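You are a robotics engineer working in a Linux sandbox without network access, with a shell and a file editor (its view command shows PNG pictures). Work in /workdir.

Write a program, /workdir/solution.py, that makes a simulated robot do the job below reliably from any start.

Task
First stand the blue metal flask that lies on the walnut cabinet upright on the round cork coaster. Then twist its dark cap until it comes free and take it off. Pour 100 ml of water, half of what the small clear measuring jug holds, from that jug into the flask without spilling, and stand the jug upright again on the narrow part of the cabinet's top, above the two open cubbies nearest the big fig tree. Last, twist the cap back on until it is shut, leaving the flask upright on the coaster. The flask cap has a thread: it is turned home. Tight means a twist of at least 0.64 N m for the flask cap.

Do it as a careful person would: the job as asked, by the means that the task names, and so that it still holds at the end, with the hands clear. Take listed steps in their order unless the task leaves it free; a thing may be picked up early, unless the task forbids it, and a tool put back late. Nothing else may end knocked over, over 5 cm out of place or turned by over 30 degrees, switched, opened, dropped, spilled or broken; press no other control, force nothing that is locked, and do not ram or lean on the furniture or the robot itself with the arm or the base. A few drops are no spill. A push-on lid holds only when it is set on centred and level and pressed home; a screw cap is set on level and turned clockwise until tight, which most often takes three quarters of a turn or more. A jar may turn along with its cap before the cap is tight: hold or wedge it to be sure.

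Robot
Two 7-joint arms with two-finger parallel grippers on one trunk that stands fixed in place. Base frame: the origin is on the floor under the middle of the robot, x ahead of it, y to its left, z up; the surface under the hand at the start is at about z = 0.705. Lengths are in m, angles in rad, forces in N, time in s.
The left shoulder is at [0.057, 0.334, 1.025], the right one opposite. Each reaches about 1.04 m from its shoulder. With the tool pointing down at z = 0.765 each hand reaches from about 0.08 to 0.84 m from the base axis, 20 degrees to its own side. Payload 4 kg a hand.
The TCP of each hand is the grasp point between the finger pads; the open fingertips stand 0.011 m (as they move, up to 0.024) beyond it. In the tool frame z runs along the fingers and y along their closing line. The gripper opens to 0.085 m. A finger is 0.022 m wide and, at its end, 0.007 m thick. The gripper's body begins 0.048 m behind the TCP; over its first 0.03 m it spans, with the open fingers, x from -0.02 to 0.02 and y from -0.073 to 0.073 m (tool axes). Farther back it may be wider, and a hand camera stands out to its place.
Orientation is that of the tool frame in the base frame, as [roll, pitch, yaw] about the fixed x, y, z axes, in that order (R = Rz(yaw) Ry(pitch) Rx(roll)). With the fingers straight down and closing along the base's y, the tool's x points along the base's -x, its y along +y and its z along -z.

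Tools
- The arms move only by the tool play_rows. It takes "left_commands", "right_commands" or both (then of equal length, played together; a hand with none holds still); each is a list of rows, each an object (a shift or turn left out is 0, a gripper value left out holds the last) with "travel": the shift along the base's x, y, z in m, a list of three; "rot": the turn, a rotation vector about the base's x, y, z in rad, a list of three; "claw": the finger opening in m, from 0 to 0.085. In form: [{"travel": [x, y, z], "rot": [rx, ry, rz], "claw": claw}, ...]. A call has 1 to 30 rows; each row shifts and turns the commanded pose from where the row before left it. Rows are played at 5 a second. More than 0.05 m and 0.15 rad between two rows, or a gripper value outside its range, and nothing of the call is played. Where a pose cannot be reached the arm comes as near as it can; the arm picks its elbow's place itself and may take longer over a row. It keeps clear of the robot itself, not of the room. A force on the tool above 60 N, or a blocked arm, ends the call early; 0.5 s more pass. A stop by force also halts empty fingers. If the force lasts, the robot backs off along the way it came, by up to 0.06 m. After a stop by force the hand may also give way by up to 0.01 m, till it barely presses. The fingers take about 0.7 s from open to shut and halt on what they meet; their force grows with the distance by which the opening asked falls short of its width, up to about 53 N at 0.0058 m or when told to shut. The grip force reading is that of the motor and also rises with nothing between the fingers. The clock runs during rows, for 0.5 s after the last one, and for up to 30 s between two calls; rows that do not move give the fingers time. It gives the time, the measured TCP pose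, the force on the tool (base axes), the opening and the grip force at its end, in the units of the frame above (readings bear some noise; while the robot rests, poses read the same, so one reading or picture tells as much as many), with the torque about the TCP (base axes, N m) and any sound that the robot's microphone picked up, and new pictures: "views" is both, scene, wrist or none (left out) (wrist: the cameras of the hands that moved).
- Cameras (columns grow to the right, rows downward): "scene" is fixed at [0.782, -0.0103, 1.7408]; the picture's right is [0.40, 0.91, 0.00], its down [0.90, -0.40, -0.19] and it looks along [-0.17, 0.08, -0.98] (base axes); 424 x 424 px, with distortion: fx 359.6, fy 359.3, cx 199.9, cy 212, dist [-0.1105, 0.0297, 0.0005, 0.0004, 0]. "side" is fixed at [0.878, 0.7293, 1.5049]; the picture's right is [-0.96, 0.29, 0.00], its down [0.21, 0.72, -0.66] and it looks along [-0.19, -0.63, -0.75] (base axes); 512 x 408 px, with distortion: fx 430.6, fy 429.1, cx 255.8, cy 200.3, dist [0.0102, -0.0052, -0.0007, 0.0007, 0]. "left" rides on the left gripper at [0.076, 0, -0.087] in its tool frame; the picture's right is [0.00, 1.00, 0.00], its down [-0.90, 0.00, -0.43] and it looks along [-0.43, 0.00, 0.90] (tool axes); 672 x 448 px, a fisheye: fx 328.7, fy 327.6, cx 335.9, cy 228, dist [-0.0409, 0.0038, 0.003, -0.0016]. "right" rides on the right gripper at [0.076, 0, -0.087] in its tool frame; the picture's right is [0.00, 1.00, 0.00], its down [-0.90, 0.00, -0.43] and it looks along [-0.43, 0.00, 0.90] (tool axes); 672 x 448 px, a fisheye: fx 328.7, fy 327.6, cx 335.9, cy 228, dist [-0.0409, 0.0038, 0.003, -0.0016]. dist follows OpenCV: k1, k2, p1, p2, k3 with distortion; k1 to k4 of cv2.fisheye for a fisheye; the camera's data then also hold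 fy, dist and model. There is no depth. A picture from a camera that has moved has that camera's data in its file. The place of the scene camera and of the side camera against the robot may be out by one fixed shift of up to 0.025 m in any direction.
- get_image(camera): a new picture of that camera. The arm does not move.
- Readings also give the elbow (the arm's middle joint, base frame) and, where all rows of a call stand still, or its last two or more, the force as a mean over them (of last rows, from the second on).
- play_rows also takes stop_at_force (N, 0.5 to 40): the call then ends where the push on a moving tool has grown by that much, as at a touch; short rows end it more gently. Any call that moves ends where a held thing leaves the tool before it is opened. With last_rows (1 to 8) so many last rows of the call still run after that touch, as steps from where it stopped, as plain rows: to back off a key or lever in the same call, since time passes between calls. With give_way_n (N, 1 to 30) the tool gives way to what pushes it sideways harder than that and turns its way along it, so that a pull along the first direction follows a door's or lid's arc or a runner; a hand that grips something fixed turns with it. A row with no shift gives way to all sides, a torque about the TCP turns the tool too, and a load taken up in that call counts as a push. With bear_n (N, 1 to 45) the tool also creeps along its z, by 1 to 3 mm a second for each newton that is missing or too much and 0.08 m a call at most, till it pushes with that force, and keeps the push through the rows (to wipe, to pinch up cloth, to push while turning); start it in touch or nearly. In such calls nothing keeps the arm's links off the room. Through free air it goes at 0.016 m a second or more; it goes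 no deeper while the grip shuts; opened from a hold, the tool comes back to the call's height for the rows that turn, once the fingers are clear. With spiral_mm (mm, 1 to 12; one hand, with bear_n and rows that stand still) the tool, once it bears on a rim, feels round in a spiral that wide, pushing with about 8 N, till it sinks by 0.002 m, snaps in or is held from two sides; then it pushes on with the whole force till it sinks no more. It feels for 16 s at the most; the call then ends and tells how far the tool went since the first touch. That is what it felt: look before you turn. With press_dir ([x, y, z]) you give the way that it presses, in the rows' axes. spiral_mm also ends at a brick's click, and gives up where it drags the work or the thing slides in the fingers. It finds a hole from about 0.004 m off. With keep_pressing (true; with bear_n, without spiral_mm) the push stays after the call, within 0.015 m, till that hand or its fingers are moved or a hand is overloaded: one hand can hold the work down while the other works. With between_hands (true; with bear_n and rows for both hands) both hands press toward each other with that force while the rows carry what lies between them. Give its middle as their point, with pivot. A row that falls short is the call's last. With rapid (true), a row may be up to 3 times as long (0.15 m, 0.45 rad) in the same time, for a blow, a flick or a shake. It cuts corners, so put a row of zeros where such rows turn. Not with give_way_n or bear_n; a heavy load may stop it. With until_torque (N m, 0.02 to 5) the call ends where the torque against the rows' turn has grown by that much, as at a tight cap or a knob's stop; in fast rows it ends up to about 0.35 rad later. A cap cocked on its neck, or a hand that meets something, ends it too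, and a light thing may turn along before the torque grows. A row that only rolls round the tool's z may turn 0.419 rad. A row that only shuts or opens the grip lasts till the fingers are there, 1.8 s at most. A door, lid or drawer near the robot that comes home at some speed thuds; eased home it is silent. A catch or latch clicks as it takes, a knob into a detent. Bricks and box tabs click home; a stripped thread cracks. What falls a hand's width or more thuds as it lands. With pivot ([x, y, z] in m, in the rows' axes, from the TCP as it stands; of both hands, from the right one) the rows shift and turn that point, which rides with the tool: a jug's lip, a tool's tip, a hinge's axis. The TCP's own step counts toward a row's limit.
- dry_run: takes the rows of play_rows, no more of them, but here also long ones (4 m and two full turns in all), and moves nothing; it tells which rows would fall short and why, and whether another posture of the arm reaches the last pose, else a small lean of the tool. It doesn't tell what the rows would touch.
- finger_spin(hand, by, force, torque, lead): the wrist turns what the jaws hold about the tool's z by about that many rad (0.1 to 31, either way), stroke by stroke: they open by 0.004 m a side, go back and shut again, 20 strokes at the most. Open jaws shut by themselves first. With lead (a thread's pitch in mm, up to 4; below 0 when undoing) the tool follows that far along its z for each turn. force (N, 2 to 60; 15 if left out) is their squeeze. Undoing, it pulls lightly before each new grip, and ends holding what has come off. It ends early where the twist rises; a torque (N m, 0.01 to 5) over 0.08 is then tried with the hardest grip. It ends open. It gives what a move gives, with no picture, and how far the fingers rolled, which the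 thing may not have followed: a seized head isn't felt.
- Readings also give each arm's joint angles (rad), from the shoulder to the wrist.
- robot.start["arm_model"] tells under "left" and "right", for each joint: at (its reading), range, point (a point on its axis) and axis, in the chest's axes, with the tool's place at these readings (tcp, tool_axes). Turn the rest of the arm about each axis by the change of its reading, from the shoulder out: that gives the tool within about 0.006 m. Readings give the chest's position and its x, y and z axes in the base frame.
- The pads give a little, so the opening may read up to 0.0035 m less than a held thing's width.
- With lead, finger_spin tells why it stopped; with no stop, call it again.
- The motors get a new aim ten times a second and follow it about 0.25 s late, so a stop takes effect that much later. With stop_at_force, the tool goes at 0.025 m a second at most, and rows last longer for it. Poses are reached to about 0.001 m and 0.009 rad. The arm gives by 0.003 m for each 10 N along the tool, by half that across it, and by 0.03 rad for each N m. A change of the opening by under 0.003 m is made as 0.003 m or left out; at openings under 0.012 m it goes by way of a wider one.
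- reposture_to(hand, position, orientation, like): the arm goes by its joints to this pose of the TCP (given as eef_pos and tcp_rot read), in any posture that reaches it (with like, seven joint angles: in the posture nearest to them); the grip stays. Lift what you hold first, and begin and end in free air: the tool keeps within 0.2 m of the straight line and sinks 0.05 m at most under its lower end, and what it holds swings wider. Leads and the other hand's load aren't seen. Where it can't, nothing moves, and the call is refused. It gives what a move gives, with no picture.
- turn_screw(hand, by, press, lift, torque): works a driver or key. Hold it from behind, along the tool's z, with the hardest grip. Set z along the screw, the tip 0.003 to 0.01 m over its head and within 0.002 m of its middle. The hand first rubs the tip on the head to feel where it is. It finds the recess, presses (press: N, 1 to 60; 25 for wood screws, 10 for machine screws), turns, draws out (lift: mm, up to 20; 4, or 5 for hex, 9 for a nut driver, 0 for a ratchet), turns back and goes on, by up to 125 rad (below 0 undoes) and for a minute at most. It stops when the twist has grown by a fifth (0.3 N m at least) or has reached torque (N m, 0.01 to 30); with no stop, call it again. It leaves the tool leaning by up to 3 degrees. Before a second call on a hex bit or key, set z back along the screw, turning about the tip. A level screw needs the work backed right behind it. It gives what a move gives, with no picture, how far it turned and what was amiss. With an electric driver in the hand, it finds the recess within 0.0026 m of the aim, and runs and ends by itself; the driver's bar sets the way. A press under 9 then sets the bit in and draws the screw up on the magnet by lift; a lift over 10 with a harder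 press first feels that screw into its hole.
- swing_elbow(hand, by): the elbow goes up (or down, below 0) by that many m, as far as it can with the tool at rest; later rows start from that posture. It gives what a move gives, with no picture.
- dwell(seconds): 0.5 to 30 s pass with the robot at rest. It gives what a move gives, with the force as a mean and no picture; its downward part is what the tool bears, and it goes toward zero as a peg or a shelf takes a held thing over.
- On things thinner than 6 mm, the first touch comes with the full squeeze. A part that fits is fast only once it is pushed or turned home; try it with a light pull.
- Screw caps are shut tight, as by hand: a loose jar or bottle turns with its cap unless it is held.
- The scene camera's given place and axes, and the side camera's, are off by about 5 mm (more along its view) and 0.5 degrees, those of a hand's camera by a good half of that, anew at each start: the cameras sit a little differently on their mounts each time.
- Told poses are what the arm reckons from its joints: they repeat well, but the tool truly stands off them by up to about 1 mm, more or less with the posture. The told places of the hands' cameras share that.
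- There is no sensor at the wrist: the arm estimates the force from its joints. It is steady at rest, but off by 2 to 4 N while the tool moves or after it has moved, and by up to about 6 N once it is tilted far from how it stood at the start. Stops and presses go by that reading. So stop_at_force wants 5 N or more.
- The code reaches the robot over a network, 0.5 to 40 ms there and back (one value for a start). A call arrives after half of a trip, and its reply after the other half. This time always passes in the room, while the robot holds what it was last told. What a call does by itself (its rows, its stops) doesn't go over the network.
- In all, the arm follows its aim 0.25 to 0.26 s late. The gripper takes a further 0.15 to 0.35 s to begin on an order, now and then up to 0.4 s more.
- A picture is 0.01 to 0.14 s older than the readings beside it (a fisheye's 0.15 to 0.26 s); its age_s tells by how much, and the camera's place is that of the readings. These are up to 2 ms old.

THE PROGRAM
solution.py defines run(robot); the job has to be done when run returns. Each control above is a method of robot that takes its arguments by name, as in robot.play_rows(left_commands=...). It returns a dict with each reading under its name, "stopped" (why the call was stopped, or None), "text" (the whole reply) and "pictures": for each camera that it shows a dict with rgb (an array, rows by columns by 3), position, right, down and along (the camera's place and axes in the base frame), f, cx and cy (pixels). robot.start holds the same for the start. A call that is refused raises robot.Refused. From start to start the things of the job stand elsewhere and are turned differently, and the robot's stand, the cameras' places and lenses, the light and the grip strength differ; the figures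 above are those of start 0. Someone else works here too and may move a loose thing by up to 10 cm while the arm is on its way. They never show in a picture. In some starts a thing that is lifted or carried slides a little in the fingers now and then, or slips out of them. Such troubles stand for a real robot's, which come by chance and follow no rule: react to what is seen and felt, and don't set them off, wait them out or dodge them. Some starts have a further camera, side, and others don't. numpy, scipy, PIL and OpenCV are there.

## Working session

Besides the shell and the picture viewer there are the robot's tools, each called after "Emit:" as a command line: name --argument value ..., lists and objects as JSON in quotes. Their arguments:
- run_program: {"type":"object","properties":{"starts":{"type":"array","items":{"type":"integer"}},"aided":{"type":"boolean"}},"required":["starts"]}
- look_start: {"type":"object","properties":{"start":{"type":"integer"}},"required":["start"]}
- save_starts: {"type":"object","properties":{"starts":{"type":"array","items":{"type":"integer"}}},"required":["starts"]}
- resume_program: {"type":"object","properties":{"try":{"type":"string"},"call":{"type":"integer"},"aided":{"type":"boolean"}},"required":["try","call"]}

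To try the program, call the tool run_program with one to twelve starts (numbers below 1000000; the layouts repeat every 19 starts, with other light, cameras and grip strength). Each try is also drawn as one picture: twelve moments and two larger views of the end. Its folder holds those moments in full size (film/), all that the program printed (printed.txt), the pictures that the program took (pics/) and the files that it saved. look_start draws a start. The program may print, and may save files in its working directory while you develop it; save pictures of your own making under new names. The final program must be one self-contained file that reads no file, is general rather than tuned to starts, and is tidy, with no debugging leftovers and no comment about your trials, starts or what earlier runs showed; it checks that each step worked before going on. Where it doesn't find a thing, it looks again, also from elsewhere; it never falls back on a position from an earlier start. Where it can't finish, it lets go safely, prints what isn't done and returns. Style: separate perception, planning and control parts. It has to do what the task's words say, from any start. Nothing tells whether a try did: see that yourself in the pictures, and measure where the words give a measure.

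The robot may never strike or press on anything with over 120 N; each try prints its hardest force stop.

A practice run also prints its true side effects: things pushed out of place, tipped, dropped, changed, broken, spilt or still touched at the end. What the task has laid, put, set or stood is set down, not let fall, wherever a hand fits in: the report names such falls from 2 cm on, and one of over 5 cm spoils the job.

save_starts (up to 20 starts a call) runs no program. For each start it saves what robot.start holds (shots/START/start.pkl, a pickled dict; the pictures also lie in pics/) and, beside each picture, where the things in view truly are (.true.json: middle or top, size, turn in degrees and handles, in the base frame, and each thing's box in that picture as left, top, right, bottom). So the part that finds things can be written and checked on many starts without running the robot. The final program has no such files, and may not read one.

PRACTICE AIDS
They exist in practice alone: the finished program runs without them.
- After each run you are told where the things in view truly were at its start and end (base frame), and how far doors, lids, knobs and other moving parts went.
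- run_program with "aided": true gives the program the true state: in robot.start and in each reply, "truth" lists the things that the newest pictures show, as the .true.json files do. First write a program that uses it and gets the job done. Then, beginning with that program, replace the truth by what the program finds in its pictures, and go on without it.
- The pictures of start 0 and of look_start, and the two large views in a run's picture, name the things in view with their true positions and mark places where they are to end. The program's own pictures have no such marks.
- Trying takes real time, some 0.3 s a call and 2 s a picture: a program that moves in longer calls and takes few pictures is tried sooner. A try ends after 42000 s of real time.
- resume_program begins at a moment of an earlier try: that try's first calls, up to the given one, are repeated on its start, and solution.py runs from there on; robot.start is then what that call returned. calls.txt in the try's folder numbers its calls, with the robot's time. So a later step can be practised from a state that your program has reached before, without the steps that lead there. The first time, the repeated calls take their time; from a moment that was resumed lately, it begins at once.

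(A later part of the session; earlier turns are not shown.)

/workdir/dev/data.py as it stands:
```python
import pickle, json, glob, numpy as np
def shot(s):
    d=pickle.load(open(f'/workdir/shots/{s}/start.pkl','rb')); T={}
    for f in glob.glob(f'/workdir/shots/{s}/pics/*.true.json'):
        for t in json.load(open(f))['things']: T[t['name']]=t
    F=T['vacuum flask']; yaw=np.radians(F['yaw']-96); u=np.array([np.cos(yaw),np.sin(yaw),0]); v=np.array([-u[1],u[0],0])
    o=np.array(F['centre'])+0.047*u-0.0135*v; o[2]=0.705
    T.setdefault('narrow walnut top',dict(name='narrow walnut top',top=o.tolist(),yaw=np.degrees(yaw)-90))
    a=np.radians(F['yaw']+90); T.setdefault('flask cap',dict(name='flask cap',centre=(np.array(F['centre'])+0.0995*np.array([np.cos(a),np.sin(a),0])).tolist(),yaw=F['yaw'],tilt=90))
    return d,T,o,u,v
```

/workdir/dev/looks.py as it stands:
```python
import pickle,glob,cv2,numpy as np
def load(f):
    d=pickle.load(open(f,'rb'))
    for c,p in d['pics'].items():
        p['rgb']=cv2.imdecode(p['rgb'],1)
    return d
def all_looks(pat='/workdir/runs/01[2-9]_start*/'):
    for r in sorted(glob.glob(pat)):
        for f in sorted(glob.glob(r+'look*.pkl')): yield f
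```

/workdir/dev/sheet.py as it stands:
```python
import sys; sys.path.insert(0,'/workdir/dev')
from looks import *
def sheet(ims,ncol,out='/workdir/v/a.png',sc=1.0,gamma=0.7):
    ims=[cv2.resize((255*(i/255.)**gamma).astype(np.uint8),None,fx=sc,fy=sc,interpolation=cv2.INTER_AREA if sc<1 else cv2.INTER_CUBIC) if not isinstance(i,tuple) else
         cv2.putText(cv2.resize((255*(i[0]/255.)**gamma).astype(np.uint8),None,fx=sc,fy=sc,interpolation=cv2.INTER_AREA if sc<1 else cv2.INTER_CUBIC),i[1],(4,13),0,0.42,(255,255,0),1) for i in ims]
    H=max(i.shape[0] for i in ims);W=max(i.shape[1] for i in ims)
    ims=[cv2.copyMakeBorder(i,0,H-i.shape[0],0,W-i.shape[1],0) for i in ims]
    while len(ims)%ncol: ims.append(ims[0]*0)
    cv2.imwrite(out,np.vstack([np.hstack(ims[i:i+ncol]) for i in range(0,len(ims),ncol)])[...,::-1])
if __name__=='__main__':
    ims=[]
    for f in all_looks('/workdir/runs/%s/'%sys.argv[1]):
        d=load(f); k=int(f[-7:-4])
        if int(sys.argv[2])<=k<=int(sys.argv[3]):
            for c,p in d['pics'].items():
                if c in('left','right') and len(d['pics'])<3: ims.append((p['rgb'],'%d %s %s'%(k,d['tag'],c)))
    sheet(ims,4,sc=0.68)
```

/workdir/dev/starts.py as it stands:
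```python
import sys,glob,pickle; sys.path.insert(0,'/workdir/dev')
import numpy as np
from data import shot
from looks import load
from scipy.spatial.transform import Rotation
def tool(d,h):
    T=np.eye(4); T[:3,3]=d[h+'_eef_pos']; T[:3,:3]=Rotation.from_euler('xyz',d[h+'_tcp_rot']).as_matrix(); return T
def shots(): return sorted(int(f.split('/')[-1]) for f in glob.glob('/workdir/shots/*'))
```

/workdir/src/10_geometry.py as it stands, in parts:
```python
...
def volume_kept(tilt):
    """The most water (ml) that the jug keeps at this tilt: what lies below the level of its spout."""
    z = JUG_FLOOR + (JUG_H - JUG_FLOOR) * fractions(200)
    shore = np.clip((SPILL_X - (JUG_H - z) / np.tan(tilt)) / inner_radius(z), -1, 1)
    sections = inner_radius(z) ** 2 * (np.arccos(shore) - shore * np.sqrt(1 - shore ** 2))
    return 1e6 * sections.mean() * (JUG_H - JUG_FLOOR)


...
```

```bash
cd /workdir; for d in runs/019_start*; do echo -n "$d "; grep -A1 "VIEW" $d/log.txt | grep -v "^--" | paste - - | awk '{printf "%s/%s:%s ", $3,$4,substr($8,1,5)}'; echo; done; for s in 57 62 66 69 70; do grep -B4 -A1 " dwel " runs/019_start$s/log.txt | sed -E 's/ F\[.*\| / /; s/\[0\.[0-9]+, -?0\.[0-9]+, [01]\.[0-9]+\]//g' | cut -c1-140; done; cat > /tmp/t.py <<'E'
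import sys; sys.path.insert(0,'/workdir/dev')
from pl import *
import pl
t0=brentq(lambda t:volume_kept(t)-100,1,1.5); print(np.degrees(t0))
for x in (0.0564,0.058,0.06,0.062,0.064):
    pl.SPILL_X=x; print(x,volume_kept(t0),np.degrees(brentq(lambda t:volume_kept(t)-100,1,1.5)),np.degrees(brentq(lambda t:volume_kept(t)-200,1,1.5)))
E
python3 /tmp/t.py
```

```text
runs/019_start57 15/0:80.74 28/0:82.17 42/0:87.85 62/0:95.05 22/30:80.72 22/-30:79.70 
runs/019_start58 15/0:80.99 28/0:82.05 42/0:81.37 62/0:92.67 22/30:80.66 22/-30:80.81 
runs/019_start62 15/0:80.27 28/0:83.88 42/0:85.77 62/0:99.57 22/30:82.20 22/-30:82.96 
runs/019_start64 15/0:79.14 28/0:79.18 42/0:81.41 62/0:92.64 22/30:80.17 22/-30:80.19 
runs/019_start65 15/0:78.02 28/0:81.14 42/0:84.42 62/0:87.33 22/30:80.08 22/-30:77.99 
runs/019_start66 15/0:81.16 28/0:78.80 42/0:83.29 62/0:91.33 22/30:80.31 22/-30:80.38 
runs/019_start67 15/0:78.68 28/0:77.99 42/0:81.03 62/0:89.79 22/30:78.39 22/-30:78.84 
runs/019_start68 15/0:79.92 28/0:81.69 42/0:81.78 62/0:None 22/30:80.61 22/-30:79.52 
runs/019_start69 15/0:74.88 28/0:76.64 42/0:77.56 62/0:94.32 22/30:75.87 22/-30:None 
runs/019_start70 15/0:78.97 28/0:82.66 42/0:84.42 62/0:91.52 22/30:80.78 22/-30:81.40 
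  #49 t99.9 play r n19  o0.0096 jug y-59 t55
  look17 track jug right ok 0.57 n183 lean 54.9 slide [0, -1, 1] a1.4 ERR [-1, -2, 2] dt-0.1 dy0 (101.8s)
  #53 t103.8 play r n3  o0.0096 jug y-60 t55
  #54 t108.9 play r n23  o0.0096 jug y-61 t76
  #55 t111.9 dwel r n0  o0.0096 HELD jug d[1, 2, -2] dt0 dy-1 |
  #56 t117.3 play r n24  o0.0096 jug y-60 t1
  look13 track jug right ok 0.40 n223 lean 54.7 slide [0, -1, 1] a0.5 ERR [-1, -1, 2] dt-0.3 dy-1 (40.8s)
  #33 t65.8 play r n2  o0.0097 jug y126 t55
  #34 t66.7 play r n2  o0.0097 jug y126 t55
  #35 t71.8 play r n23  o0.0097 jug y126 t76
  #36 t74.8 dwel r n0  o0.0097 jug y126 t76
  #37 t80.2 play r n24  o0.0097 jug y126 t1
  #52 t105.5 play r n20  o0.0096 jug y-82 t55
  look17 track jug right ok 0.69 n164 lean 54.9 slide [0, 0, 0] a0.1 ERR [1, 0, 1] dt-0.1 dy-1 (98.1s)
  #56 t109.2 play r n2  o0.0096 jug y-82 t55
  #57 t114.4 play r n23  o0.0096 jug y-82 t76
  #58 t117.4 dwel r n0  o0.0096 HELD jug d[0, 0, -1] dt0 dy0 |
  #59 t123.5 play r n24  o0.0096 jug y-82 t0
  #26 t49.4 play l n19  o0.0100 jug y134 t55
  look13 track jug left ok 0.50 n206 lean 55.2 slide [0, 0, 0] a0.6 ERR [2, 0, 0] dt-0.8 dy-2 (53.1s)
  #30 t53.3 play l n2  o0.0100 jug y133 t56
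  #31 t58.4 play l n23  o0.0100 jug y135 t76
  #32 t61.5 dwel r n0  o0.0852 F[1.6, -3.9, 0.7] M q[0.5, 0.88, -0.13, 0.86, -1.1, 0.86, 1.46] |
  #33 t66.8 play l n24  o0.0100 jug y133 t1
  #46 t91.8 play r n20  o0.0096 jug y-69 t55
  look17 track jug right ok 0.61 n170 lean 54.7 slide [0, 0, -1] a0.6 ERR [0, -1, 0] dt-0.3 dy-0 (89.3s)
  #50 t95.5 play r n2  o0.0096 jug y-68 t55
  #51 t100.6 play r n23  o0.0096 jug y-68 t76
  #52 t103.6 dwel r n0  o0.0096 HELD jug d[0, 1, 0] dt0 dy0 |
  #53 t109.0 play r n24  o0.0096 jug y-69 t0
75.9135443461414
0.0564 99.99999999999991 75.9135443461414 69.55749402226829
0.058 86.07194403817176 74.89015990460695 68.58047519380952
0.06 70.35821376299599 73.67065445958983 67.40680317490796
0.062 56.471823893813884 72.5051144266356 66.27977806973385
0.064 44.34665203885457 71.38467759112348 65.19427632749873
```

```bash
cd /workdir && ls && cat build.sh && wc -l src/*
```

```text
__pycache__
build.sh
crop.py
dev
lst.py
mont.py
pics
runs
shots
solution.py
src
src_bak6
src_bak7
src_bak8
start0
tile.py
v
#!/bin/bash
# build.sh [dev files..] : solution.py = src parts (+ dev parts)
cd /workdir; python3 - "$@" <<'P'
import sys,glob
parts=sorted(glob.glob('src/[0-9]*.py'))+sys.argv[1:]
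open('solution.py','w').write('\n\n\n'.join(open(p).read().strip('\n') for p in parts).replace('Rotation\n\n\n#','Rotation\n\n#')+'\n')
P
python3 -m py_compile solution.py && wc -l solution.py
    14 src/00_head.py
   227 src/10_geometry.py
   160 src/20_views.py
   187 src/22_shapes.py
   236 src/25_eyes.py
   286 src/30_plan.py
   291 src/35_moves.py
   176 src/40_control.py
   191 src/45_crew.py
   418 src/50_job.py
  2186 total
```

```bash
cd /workdir && cat src/00_head.py src/10_geometry.py src/50_job.py
```

```text
"""Stand the flask on the coaster, open it, pour 100 ml from the jug into it, put the jug away, shut the flask.

Parts: measures and geometry, perception, planning, control, and the job itself.
"""
import contextlib
import copy
import itertools

import cv2
import numpy as np
from scipy import ndimage
from scipy.optimize import brentq
from scipy.spatial.transform import Rotation

# ----------------------------------------------------------------------------------------------
# Measures of the things (m) and geometry
# ----------------------------------------------------------------------------------------------

HANDS = ("left", "right")
UP = np.array([0.0, 0.0, 1.0])
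TOP_Z = 0.705
FULL_OPEN = 0.085

COASTER_R, COASTER_H = 0.050, 0.006
FLASK_R, FLASK_H = 0.033, 0.2215
SHOULDER_H, MOUTH_H, NECK_R, BORE_R = 0.1795, 0.2022, 0.0272, 0.0233
CAP_H = 0.041

# Jug frame: origin in the middle of its foot, x toward the spout, z up.
JUG_H, JUG_FLOOR, JUG_FOOT_R, JUG_RIM_R = 0.145, 0.0038, 0.0497, 0.0583
JUG_FLARE = (JUG_RIM_R - JUG_FOOT_R) / JUG_H
JUG_LIP = np.array([0.072, 0.0, JUG_H])
SPILL_X, HANDLE_X, HANDLE_SLANT = 0.0564, -0.095, 0.036

rad = np.radians

# The hand's camera in the tool frame.
CAMERA_AT, CAMERA_DIP = np.array([0.0763, 0.0, -0.0866]), rad(25.5)
CAMERA_ALONG = np.array([-np.sin(CAMERA_DIP), 0.0, np.cos(CAMERA_DIP)])
CAMERA_MOUNT = np.vstack([np.column_stack([(0, 1, 0), np.cross(CAMERA_ALONG, (0, 1, 0)), CAMERA_ALONG, CAMERA_AT]), (0, 0, 0, 1)])


def other(hand):
    return HANDS[1 - HANDS.index(hand)]


def unit(v):
    return np.asarray(v, float) / np.linalg.norm(v, axis=-1, keepdims=True)


def level(yaw):
    """Horizontal unit vector with this bearing."""
    return np.array([np.cos(yaw), np.sin(yaw), 0.0])


def bearing(v):
    return float(np.arctan2(v[1], v[0]))


def wrap(angle):
    return (angle + np.pi) % (2 * np.pi) - np.pi


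def turn(x=0.0, y=0.0, z=0.0):
    return Rotation.from_rotvec([x, y, z]).as_matrix()


def pose(p=(0.0, 0.0, 0.0), R=np.eye(3)):
    T = np.eye(4)
    T[:3, :3], T[:3, 3] = R, p
    return T


def inverse(T):
    return pose(-T[:3, :3].T @ T[:3, 3], T[:3, :3].T)


def apply(T, points):
    """Points (n, 3) or one point under one pose or a stack of poses."""
    points = np.asarray(points, float)
    moved = points @ np.swapaxes(T[..., :3, :3], -1, -2)
    return moved + (T[..., :3, 3] if points.ndim == 1 else T[..., None, :3, 3])


def shifted(T, shift):
    return pose(T[:3, 3] + shift, T[:3, :3])


def backed(T, distance):
    """A tool pose drawn back along its fingers."""
    return shifted(T, -distance * T[:3, 2])


def facing(yaw, pitch, roll=0.0):
    """Tool axes with the fingers at this bearing and dip; without roll the camera is on top."""
    return turn(z=yaw) @ turn(y=pitch) @ np.array([[0.0, 0, 1], [0, -1, 0], [1, 0, 0]]) @ turn(z=roll)


def rotation_between(A, B):
    return Rotation.from_matrix(B[:3, :3] @ A[:3, :3].T).as_rotvec()


def gap(A, B):
    """Distance and angle between two poses."""
    return np.linalg.norm(B[:3, 3] - A[:3, 3]), np.linalg.norm(rotation_between(A, B))


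def differs(A, B, distance, angle):
    return max(np.divide(gap(A, B), (distance, angle))) > 1


def between(A, B, parts):
    parts = np.asarray(parts, float)[:, None]
    out = np.tile(np.eye(4), (len(parts), 1, 1))
    out[:, :3, :3] = Rotation.from_rotvec(parts * rotation_between(A, B)).as_matrix() @ A[:3, :3]
    out[:, :3, 3] = A[:3, 3] + parts * (B[:3, 3] - A[:3, 3])
    return out


def densify(keys, step, swing):
    """Poses through the keys, the first included, no further apart than step and swing."""
    out = [keys[0][None]]
    for A, B in zip(keys, keys[1:]):
        distance, angle = gap(A, B)
        n = max(1, int(np.ceil(max(distance / step, angle / swing))))
        out.append(between(A, B, np.arange(1, n + 1) / n))
    return np.concatenate(out)


def sweep(A, B, long_way=False):
    """Keys from A to B on which the fingers swing the short way while the tool rolls about them."""
    axis = np.cross(A[:3, 2], B[:3, 2])
    swing = axis / max(np.linalg.norm(axis), 1e-9) * np.arctan2(np.linalg.norm(axis), A[:3, 2] @ B[:3, 2])
    roll = bearing((turn(*swing) @ A[:3, :3]).T @ B[:3, 0])
    roll -= long_way * np.copysign(2 * np.pi, roll)
    return [pose(A[:3, 3] + f * (B[:3, 3] - A[:3, 3]), turn(*f * swing) @ A[:3, :3] @ turn(z=f * roll))
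            for f in np.linspace(0, 1, 7)]


def standing(foot, yaw=0.0):
    return pose(foot, turn(z=yaw))


def at_height(T, z):
    return shifted(T, (z - T[2, 3]) * UP)


def lean(T):
    return float(np.arccos(np.clip(T[2, 2], -1, 1)))


def lies(T):
    return lean(T) > rad(45)


def ring(radius, z, angles):
    angles = np.asarray(angles, float)
    return np.stack([radius * np.cos(angles), radius * np.sin(angles), z + 0 * angles], -1)


def around(n):
    return np.arange(n) * 2 * np.pi / n


def fractions(n):
    return (np.arange(n) + 0.5) / n


def span(a, b):
    """Distance between two points as seen from above."""
    return np.linalg.norm((a - b)[..., :2], axis=-1)


def jug_radius(z):
    return JUG_FOOT_R + JUG_FLARE * z


def inner_radius(z):
    return jug_radius(z) - 0.0019


def volume_to(height):
    """Water (ml) in the upright jug when it stands this high."""
    low, high = inner_radius(JUG_FLOOR), inner_radius(height)
    return 1e6 * np.pi * (height - JUG_FLOOR) * (low ** 2 + low * high + high ** 2) / 3


def volume_kept(tilt):
    """The most water (ml) that the jug keeps at this tilt: what lies below the level of its spout."""
    z = JUG_FLOOR + (JUG_H - JUG_FLOOR) * fractions(200)
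    shore = np.clip((SPILL_X - (JUG_H - z) / np.tan(tilt)) / inner_radius(z), -1, 1)
    sections = inner_radius(z) ** 2 * (np.arccos(shore) - shore * np.sqrt(1 - shore ** 2))
    return 1e6 * sections.mean() * (JUG_H - JUG_FLOOR)


class Cabinet:
    """The L-shaped top: origin in the middle of its narrow part, back toward the wall, left along the wall."""

    HALF_DEPTH, HALF_LENGTH, WING_DEPTH, WING_USED = 0.188, 0.331, 0.79, 0.52

    def __init__(self, frame):
        self.frame, self.origin, self.back, self.left = frame, frame[:3, 3], frame[:3, 0], frame[:3, 1]
        plant, cloth = self.point(-0.03, -0.88), self.point(0.01, -0.60)
        # Posts to keep off: the corner with the plant, the cloth before it, and the robot's own trunk.
        self.clutter = np.array([(*plant[:2], 0.23, TOP_Z + 0.5), (*cloth[:2], 0.11, TOP_Z + 0.055), (0.0, 0.0, 0.15, 2.0)])

    def point(self, back, left):
        return self.origin + np.multiply.outer(back, self.back) + np.multiply.outer(left, self.left)

    def margin(self, points, narrow_only=False):
        """How far points lie inside the outline of the top's part that is in use."""
        u, v = (points - self.origin) @ self.back, (points - self.origin) @ self.left
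        end = self.HALF_LENGTH + (0 if narrow_only else self.WING_USED)
        strip = np.minimum(self.HALF_DEPTH - np.abs(u), np.minimum(self.HALF_LENGTH - v, v + end))
        if narrow_only:
            return strip
        wing = np.min([self.HALF_DEPTH - u, u - self.HALF_DEPTH + self.WING_DEPTH, -self.HALF_LENGTH - v, v + end], 0)
        return np.maximum(strip, wing)

    def spots(self, margin, narrow_only=False, step=0.05):
        grid = self.point(*np.meshgrid(np.arange(-0.6, 0.2, step), np.arange(-0.85, 0.35, step))).reshape(-1, 3)
        return grid[self.margin(grid, narrow_only) >= margin]


class World:
    """Where the things are. A thing that is in a hand, or left out of a plan, is None."""

    def __init__(self, cabinet):
        self.cabinet = cabinet
        self.coaster = self.flask = self.cap = self.jug = None
        self.capped = True

    @property
    def seat(self):
        """The middle of the coaster's upper face."""
        return self.coaster[:3, 3]

    def but(self, **changes):
        changed = copy.copy(self)
        changed.__dict__.update(changes)
        return changed
# ----------------------------------------------------------------------------------------------
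# The job
# ----------------------------------------------------------------------------------------------

POUR_ML, SHORT_ML, JUG_ML = 100.0, 22.0, 200.0
LEAD, THREAD = 0.004 / (2 * np.pi), rad(450)
TIGHT_NM = 1.1


class Job(Crew):
    """The steps of the job. The worker holds the flask and pours; the twister sees to the cap."""

    STEPS, TROUBLES = 30, 8

    def __init__(self, robot):
        super().__init__(robot)
        self.worker = self.twister = None
        self.shared = self.shut = False
        self.filled, self.to_keep, self.poured, self.pourings = None, None, 0.0, 0
        self.unscrewed = 0.0

    def run(self):
        troubles, upset = 0, False
        for _ in range(self.STEPS):
            try:
                step = self.survey if self.world is None else self.recover if upset else self.next_step()
                if step is None:
                    break
                step()
                upset = False
            except Trouble as trouble:
                print(f"Trouble: {trouble}.")
                troubles, upset = troubles + 1, True
                if troubles == self.TROUBLES:
                    break

    def next_step(self):
        """What is to be done next, as things stand now."""
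        self.glance()
        if not self.shared:
            return self.share_out
        if not self.on_coaster():
            return self.stand_flask
        if not self.has_water():
            return self.open_flask if self.world.capped else self.pour
        if not self.jug_is_away():
            return self.move_jug_away
        return None if self.shut else self.shut_flask

    def on_coaster(self):
        flask = self.world.flask
        return flask is not None and not lies(flask) and span(flask[:3, 3], self.world.seat) < 0.013

    def has_water(self):
        return self.poured > POUR_ML - SHORT_ML or self.pourings > 2

    def jug_is_away(self):
        return self.world.jug is not None and self.world.cabinet.margin(self.world.jug[:3, 3], True) > JUG_RIM_R

    def undone(self):
        seen = self.world is not None and self.world.coaster is not None
        done = {"stand the flask on the coaster": seen and self.on_coaster(),
                "take off its cap": seen and (self.pourings or not self.world.capped),
                "pour 100 ml into it": abs(self.poured - POUR_ML) < SHORT_ML,
                "stand the jug on the narrow top": self.pourings and self.jug_is_away(),
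                "shut the flask again": self.shut}
        return [part for part, is_done in done.items() if not is_done]

    def clear_hands(self):
        """Sets down what the hands hold and takes them away from the things."""
        arms = sorted(self.arms.values(), key=lambda arm: arm is self.worker)
        with contextlib.suppress(Trouble):
            self.unload(arms[0])
        for arm in arms[::-1]:
            self.unload(arm)
        for arm in arms:
            self.stand_by(arm)

    def recover(self):
        self.clear_hands()
        for thing in ("flask", "jug"):
            self.find(thing, *self.arms.values())
        self.sees("scene", "coaster")
        if self.world.cap is None and not lies(self.world.flask) and self.unscrewed > THREAD / 2:
            self.world.capped = self.eyes.capped(self.world, HANDS)
        self.shared = False

    def wind_down(self):
        for _ in range(2):
            with contextlib.suppress(Trouble):
                if self.world is not None and self.world.coaster is not None:
                    self.clear_hands()
                break
        if self.undone():
            print(f"Not done: {'; '.join(self.undone())}.")

    # Survey, and who does what

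    def survey(self):
        cabinet = self.eyes.cabinet()
        if cabinet is None:
            for arm in self.arms.values():
                arm.move([shifted(arm.aim, (-0.05, 0.0, 0.04))], FREE)
            raise Trouble("the cabinet is not to be seen")
        self.world = World(cabinet)
        try:
            for thing in [thing for thing in ("coaster", "flask", "jug") if not self.sees("scene", thing)]:
                self.search(thing)
            for thing in ("jug", "flask"):
                self.look_closely(thing)
            self.eyes.refine(self.world)
        except Trouble:
            self.world = None
            raise

    def twist_plans(self, world, worker, elsewhere=True):
        """Ways for one hand to hold the flask, on the coaster if possible, each with the other hand's strokes."""
        holding, chain = Planner(worker.chain, world), self.partner(worker).chain
        stations = [None]
        if elsewhere:
            spots = holding.free_spots("flask", 0.07)
            awkward = np.maximum(*(np.abs(span(spots, c.shoulder) - 0.7) for c in (worker.chain, chain)))
            stations += list(spots[np.argsort(awkward)[:8]])
        for station in stations:
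            plans = []
            for hold in best_routes(worker.chain, holding.holds(station), near=worker.q, enough=5):
                bodies = arm_bodies(worker.chain, hold.postures[-1], hold.grip.width)
                twists = Planner(chain, world.but(flask=hold.goal), bodies).twists(CAP_GRIPS)
                twist = best(best_routes(chain, twists, enough=4))
                if twist:
                    hold.score += twist.score
                    plans.append(hold)
            if plans:
                return ranked(plans)
        return []

    def share_out(self):
        """Picks the worker, and moves the jug first if it is in the way or out of the worker's reach."""
        stood = self.world.but(flask=standing(self.world.seat), capped=True, cap=None)
        arms = sorted(self.nearest((self.world.seat + self.world.jug[:3, 3]) / 2), key=lambda arm: arm is not self.worker)
        for elsewhere, worker in itertools.product((False, True), arms):
            self.worker, self.twister, self.shared = worker, self.partner(worker), True
            pourer = Planner(worker.chain, stood.but(capped=False))
            if self.twist_plans(stood, worker, elsewhere):
                if self.has_water() or best(pourer.pours(), 1) or best(pourer.stagings(pourer), 1):
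                    return
            for arm in [] if self.has_water() else arms:
                for move in itertools.islice(Planner(arm.chain, self.world).stagings(pourer), 3):
                    if self.twist_plans(stood.but(jug=move.goal), worker, elsewhere):
                        return self.stage_jug(arm, pourer)
        self.shared = False
        raise Trouble("the things are out of reach")

    def stage_jug(self, arm, pourer):
        """Stands the jug where the worker can take it by the handle and pour."""
        route = self.take(arm, "jug", lambda: ranked(self.planner(arm).stagings(pourer), 3))
        self.carry(arm, [route.goal], "a better place for the jug")
        self.find("jug", arm)

    # The flask

    def stand_flask(self):
        plans = {arm: best(Planner(arm.chain, self.world).flask_moves()) for arm in self.arms.values()}
        able = [arm for arm in plans if plans[arm]]
        if not able:
            raise Trouble("the flask is out of reach")
        arm = max(able, key=lambda arm: plans[arm].score + 0.5 * (arm is self.twister))
        self.stand_by(self.partner(arm))
        self.take(arm, "flask", lambda: ranked(self.planner(arm).flask_moves()))
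        if lies(arm.held):
            route = self.onward(arm, self.planner(arm).stand_ups(arm.grip, arm.held), "the coaster")
            arm.move([key for leg in route.legs[:2] for key in leg.keys[1:]], LOADED)
            self.track(arm)
        self.onto_coaster(arm)

    def onto_coaster(self, arm):
        self.glance()
        self.sees(self.partner(arm).hand, "coaster")
        self.carry(arm, [self.world.seat], "the coaster")
        self.find("flask", arm)
        self.sees(arm.hand, "coaster")

    def hold_flask(self):
        """The worker grips the flask, and takes it to where the twister can work if that is not the coaster."""
        worker = self.worker
        self.stand_by(self.twister)
        route = self.take(worker, "flask", lambda: self.twist_plans(self.world, worker))
        if len(route.legs) > 1:
            self.carry(worker, [route.goal], "a place that both hands reach", leave=False)
        self.world.flask = settled("flask", worker.held, self.world)

    def leave_flask(self):
        """The twister makes way, and the worker lets go of the flask on the coaster."""
        self.stand_by(self.twister)
        if span(self.world.flask[:3, 3], self.world.seat) > COASTER_R:
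            self.world.flask = None
            self.onto_coaster(self.worker)
        else:
            self.worker.let_go()
            self.find("flask", self.worker)

    # The cap

    def twist_routes(self, grips):
        return best_routes(self.twister.chain, self.planner(self.twister).twists(grips), near=self.twister.q)

    def reach_cap_on_flask(self):
        """Brings the twister's fingers about the cap; gives the flask's foot and the yaws of the strokes."""
        twister = self.twister
        route = self.travel_to(twister, self.twist_routes(CAP_GRIPS), "the cap")
        twister.claw(FULL_OPEN)
        self.sees(twister.hand, "flask")
        foot = self.world.flask[:3, 3]
        twister.enter(route.grip, cap_seat(standing(foot + self.cap_rise(), route.yaws[0])) @ route.grip.tool)
        return foot, route.yaws

    def cap_rise(self):
        return LEAD * np.clip(self.unscrewed, 0, THREAD) * UP

    def grip_cap(self):
        if not self.twister.close():
            raise Trouble("the cap is not on the flask")

    def cap_is_loose(self):
        """Pulls the cap a little, and sees whether the flask in the other hand comes along."""
        twister, rest, apart = self.twister, self.twister.aim, self.twister.pose[2, 3] - self.worker.pose[2, 3]
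        twister.go([shifted(rest, 0.008 * UP)], CREEP)
        if twister.pose[2, 3] - self.worker.pose[2, 3] - apart > 0.0058:
            return True
        twister.go([rest], CREEP)
        return False

    def unscrew(self, foot, yaws):
        """Turns the cap, stroke by stroke, until it comes free, and stands it on the top."""
        twister, (low, high) = self.twister, yaws
        for _ in range(int(3 * THREAD / (high - low))):
            self.grip_cap()
            twister.swing(foot + self.cap_rise(), (low, high), LEAD * (high - low), 0.13)
            self.unscrewed += high - low
            if self.unscrewed > 0.6 * THREAD and self.cap_is_loose():
                break
            twister.release()
            twister.swing(foot + self.cap_rise(), (high, low), 0.0, 0.14)
        else:
            raise Trouble("the cap does not come off")
        self.world.capped, self.unscrewed, twister.taken_from = False, THREAD, None
        self.take_cap_away(foot, (high, low))

    def take_cap_away(self, foot, yaws):
        twister = self.twister
        twister.move([cap_seat(standing(foot + 0.05 * UP, yaws[0])) @ twister.grip.tool], NEAR)
        twister.swing(foot + 0.05 * UP, yaws, 0.0, 0.14)
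        twister.move([shifted(twister.aim, -0.10 * level(yaws[1]))], LOADED)
        routes = best_routes(twister.chain, self.planner(twister).cap_puts(twister.grip), near=twister.q)
        self.set_down(twister, self.travel_to(twister, routes, "a place for the cap").goal)
        twister.let_go()
        self.find("cap", twister)

    def open_flask(self):
        self.hold_flask()
        self.unscrew(*self.reach_cap_on_flask())
        self.leave_flask()

    def fetch_cap(self):
        """Takes the cap from the top to beside the flask's neck; gives the yaws of the strokes."""
        twister = self.twister
        grips = [route.grip for route in self.twist_routes(CAP_GRIPS)]
        grips = sorted(set(grips), key=grips.index)
        self.take(twister, "cap", lambda: best_routes(twister.chain, self.planner(twister).cap_takes(grips), near=twister.q))
        twister.move([shifted(twister.aim, 0.1 * UP)], LEVEL)
        return self.travel_to(twister, [route.reversed() for route in self.twist_routes([twister.grip])], "the flask").yaws

    def set_cap_on(self, foot, yaws):
        """Lowers the cap over the neck, feeling for it if it meets the rim; tells whether it sits on the thread."""
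        twister, (low, high) = self.twister, yaws

        def over(height, yaw):
            return cap_seat(standing(foot + height * UP, yaw)) @ twister.grip.tool

        def sits():
            return twister.held[2, 3] < cap_seat(standing(foot + self.cap_rise()))[2, 3] + 0.007
        twister.move([over(0.05, low)], LEVEL)
        twister.swing(foot + 0.05 * UP, (low, high), 0.0, 0.14)
        self.track(twister)
        if differs(twister.grip.tool, twister.grip.unslid.tool, 0.005, 0.1):
            return False
        twister.move([over(0.03, high)], NEAR)
        twister.lower(over(LEAD * THREAD - 0.003, high), 8)
        if not sits():
            twister.feel_for_hole()
        return sits()

    def screw(self, foot, yaws):
        """Turns the cap, which the twister holds at the end of a stroke, until two strokes in a row stop."""
        twister, (low, high), stops = self.twister, yaws, 0
        while stops < 2:
            if self.unscrewed < -2 * THREAD:
                raise Trouble("the cap does not get tight")
            limit = TIGHT_NM if self.unscrewed > -0.3 * THREAD else 0.75 * TIGHT_NM
            start = foot + self.cap_rise() - 0.001 * UP
            drop = LEAD * np.clip(self.unscrewed, 0, high - low)
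            stopped = twister.swing(start, (high, low), -drop, 0.08, until_torque=limit)
            yaw = high - wrap(high - bearing(twister.held[:3, 0]))
            self.unscrewed -= high - yaw
            stops = (stops + 1 if high - yaw < rad(25) else 1) if stopped else 0
            twister.release()
            twister.swing(foot + self.cap_rise(), (yaw, high if stops < 2 else low), 0.0, 0.14)
            if stops < 2:
                self.grip_cap()

    def shut_flask(self):
        twister = self.twister
        if not self.world.capped:
            self.find("cap")
        self.hold_flask()
        if self.world.capped:
            foot, yaws = self.reach_cap_on_flask()
            twister.swing(foot + self.cap_rise(), yaws, 0.0, 0.14)
            self.grip_cap()
        for attempt in itertools.count():
            if self.world.capped:
                self.screw(foot, yaws)
                if self.unscrewed < 0.5 * THREAD:
                    break
                print("The cap got stiff too soon and is taken off again.")
                self.unscrew(foot, yaws)
            if attempt == 4:
                raise Trouble("the cap does not go on")
            yaws = self.fetch_cap()
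            self.sees(twister.hand, "flask")
            foot = self.world.flask[:3, 3]
            self.world.capped = self.set_cap_on(foot, yaws)
            if not self.world.capped:
                self.take_cap_away(foot, yaws[::-1])
        self.shut = True
        twister.let_go()
        self.leave_flask()

    # The water

    def pour(self):
        worker, twister = self.worker, self.twister
        if not best(self.planner(worker).pours(), 1):
            return self.stage_jug(worker, self.planner(worker))
        self.take(worker, "jug", lambda: ranked(self.planner(worker).pours(), 24), self.gauge)
        worker.move([shifted(worker.aim, 0.03 * UP - 0.005 * self.world.cabinet.back)], NEAR)
        self.track(worker)
        route = self.onward(worker, self.planner(worker).tilts(worker.grip, worker.held), "pour")
        swept = arm_bodies(worker.chain, route.postures[::3], FULL_OPEN, worker.grip)
        target = apply(self.world.flask, MOUTH_H * UP) - 0.03 * level(route.azimuth)
        self.look_at(twister, target, (0.28, 0.34, 0.42, 0.52), (50, 40, 60, 30), rad(35), swept)
        self.watch_flask()
        worker.move(route.legs[0].keys[1:], LEVEL)
        self.tip(route.azimuth)
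        self.put_jug_away(worker)

    def watch_flask(self):
        before = self.world.flask
        if not self.sees(self.twister.hand, "flask"):
            self.sees("scene", "flask")
        if differs(before, self.world.flask, 0.012, 0.5):
            raise Trouble("the flask is no longer where it was")

    def tip(self, azimuth):
        """Tips the jug till it keeps no more than it is to keep, waits for the stream to end, and rights it."""
        worker = self.worker

        def keys(*tilts):
            return [pouring_pose(self.world.flask, azimuth, tilt) @ worker.grip.tool for tilt in tilts]
        steepest = brentq(lambda tilt: volume_kept(tilt) - self.to_keep, POUR_READY, rad(89))
        brim = min(brentq(lambda tilt: volume_kept(tilt) - self.filled + self.poured, rad(40), rad(89)), steepest) - rad(4)
        self.track(worker)
        worker.move(keys(0, rad(20), rad(40), POUR_READY), LEVEL)
        try:
            self.watch_flask()
            self.track(worker)
            worker.move(keys(POUR_READY), NEAR)
            self.pourings += 1
            rows = paced([worker.aim, *keys(brim)], LEVEL) + paced(keys(brim, steepest), POURING)
            if worker.play(rows):
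                raise Trouble("the jug met something while it poured")
            worker.move(keys(steepest), POURING)
            worker.wait(2.5)
            self.poured = self.filled - self.to_keep
            self.eyes.water = brentq(lambda height: volume_to(height) - self.to_keep, 0, JUG_H)
        finally:
            if worker.grip:
                worker.go(keys(POUR_READY, rad(40), rad(20), 0), LEVEL)

    def gauge(self, arm):
        """Reads the water level in the standing jug; the first reading tells how full it was."""
        seen = self.eyes.gauge(self.world, arm.hand)
        if self.filled is None:
            self.filled = JUG_ML
            self.to_keep = self.filled - POUR_ML

    def put_jug_away(self, arm):
        def leaves_room(route):
            return self.twist_plans(self.world.but(jug=route.goal, capped=True, cap=None), self.worker, False)
        self.track(arm)
        self.carry(arm, self.planner(arm).jug_spots(), "the narrow top", enough=20, suits=leaves_room)
        self.find("jug", arm)
        self.gauge(arm)

    def move_jug_away(self):
        for arm in self.nearest(self.world.jug[:3, 3]):
            if best(self.planner(arm).jug_moves(), 1):
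                self.take(arm, "jug", lambda: ranked(self.planner(arm).jug_moves(), 4))
                return self.put_jug_away(arm)
        raise Trouble("the jug is out of reach")


def run(robot):
    job = Job(robot)
    try:
        job.run()
    finally:
        job.wind_down()
```

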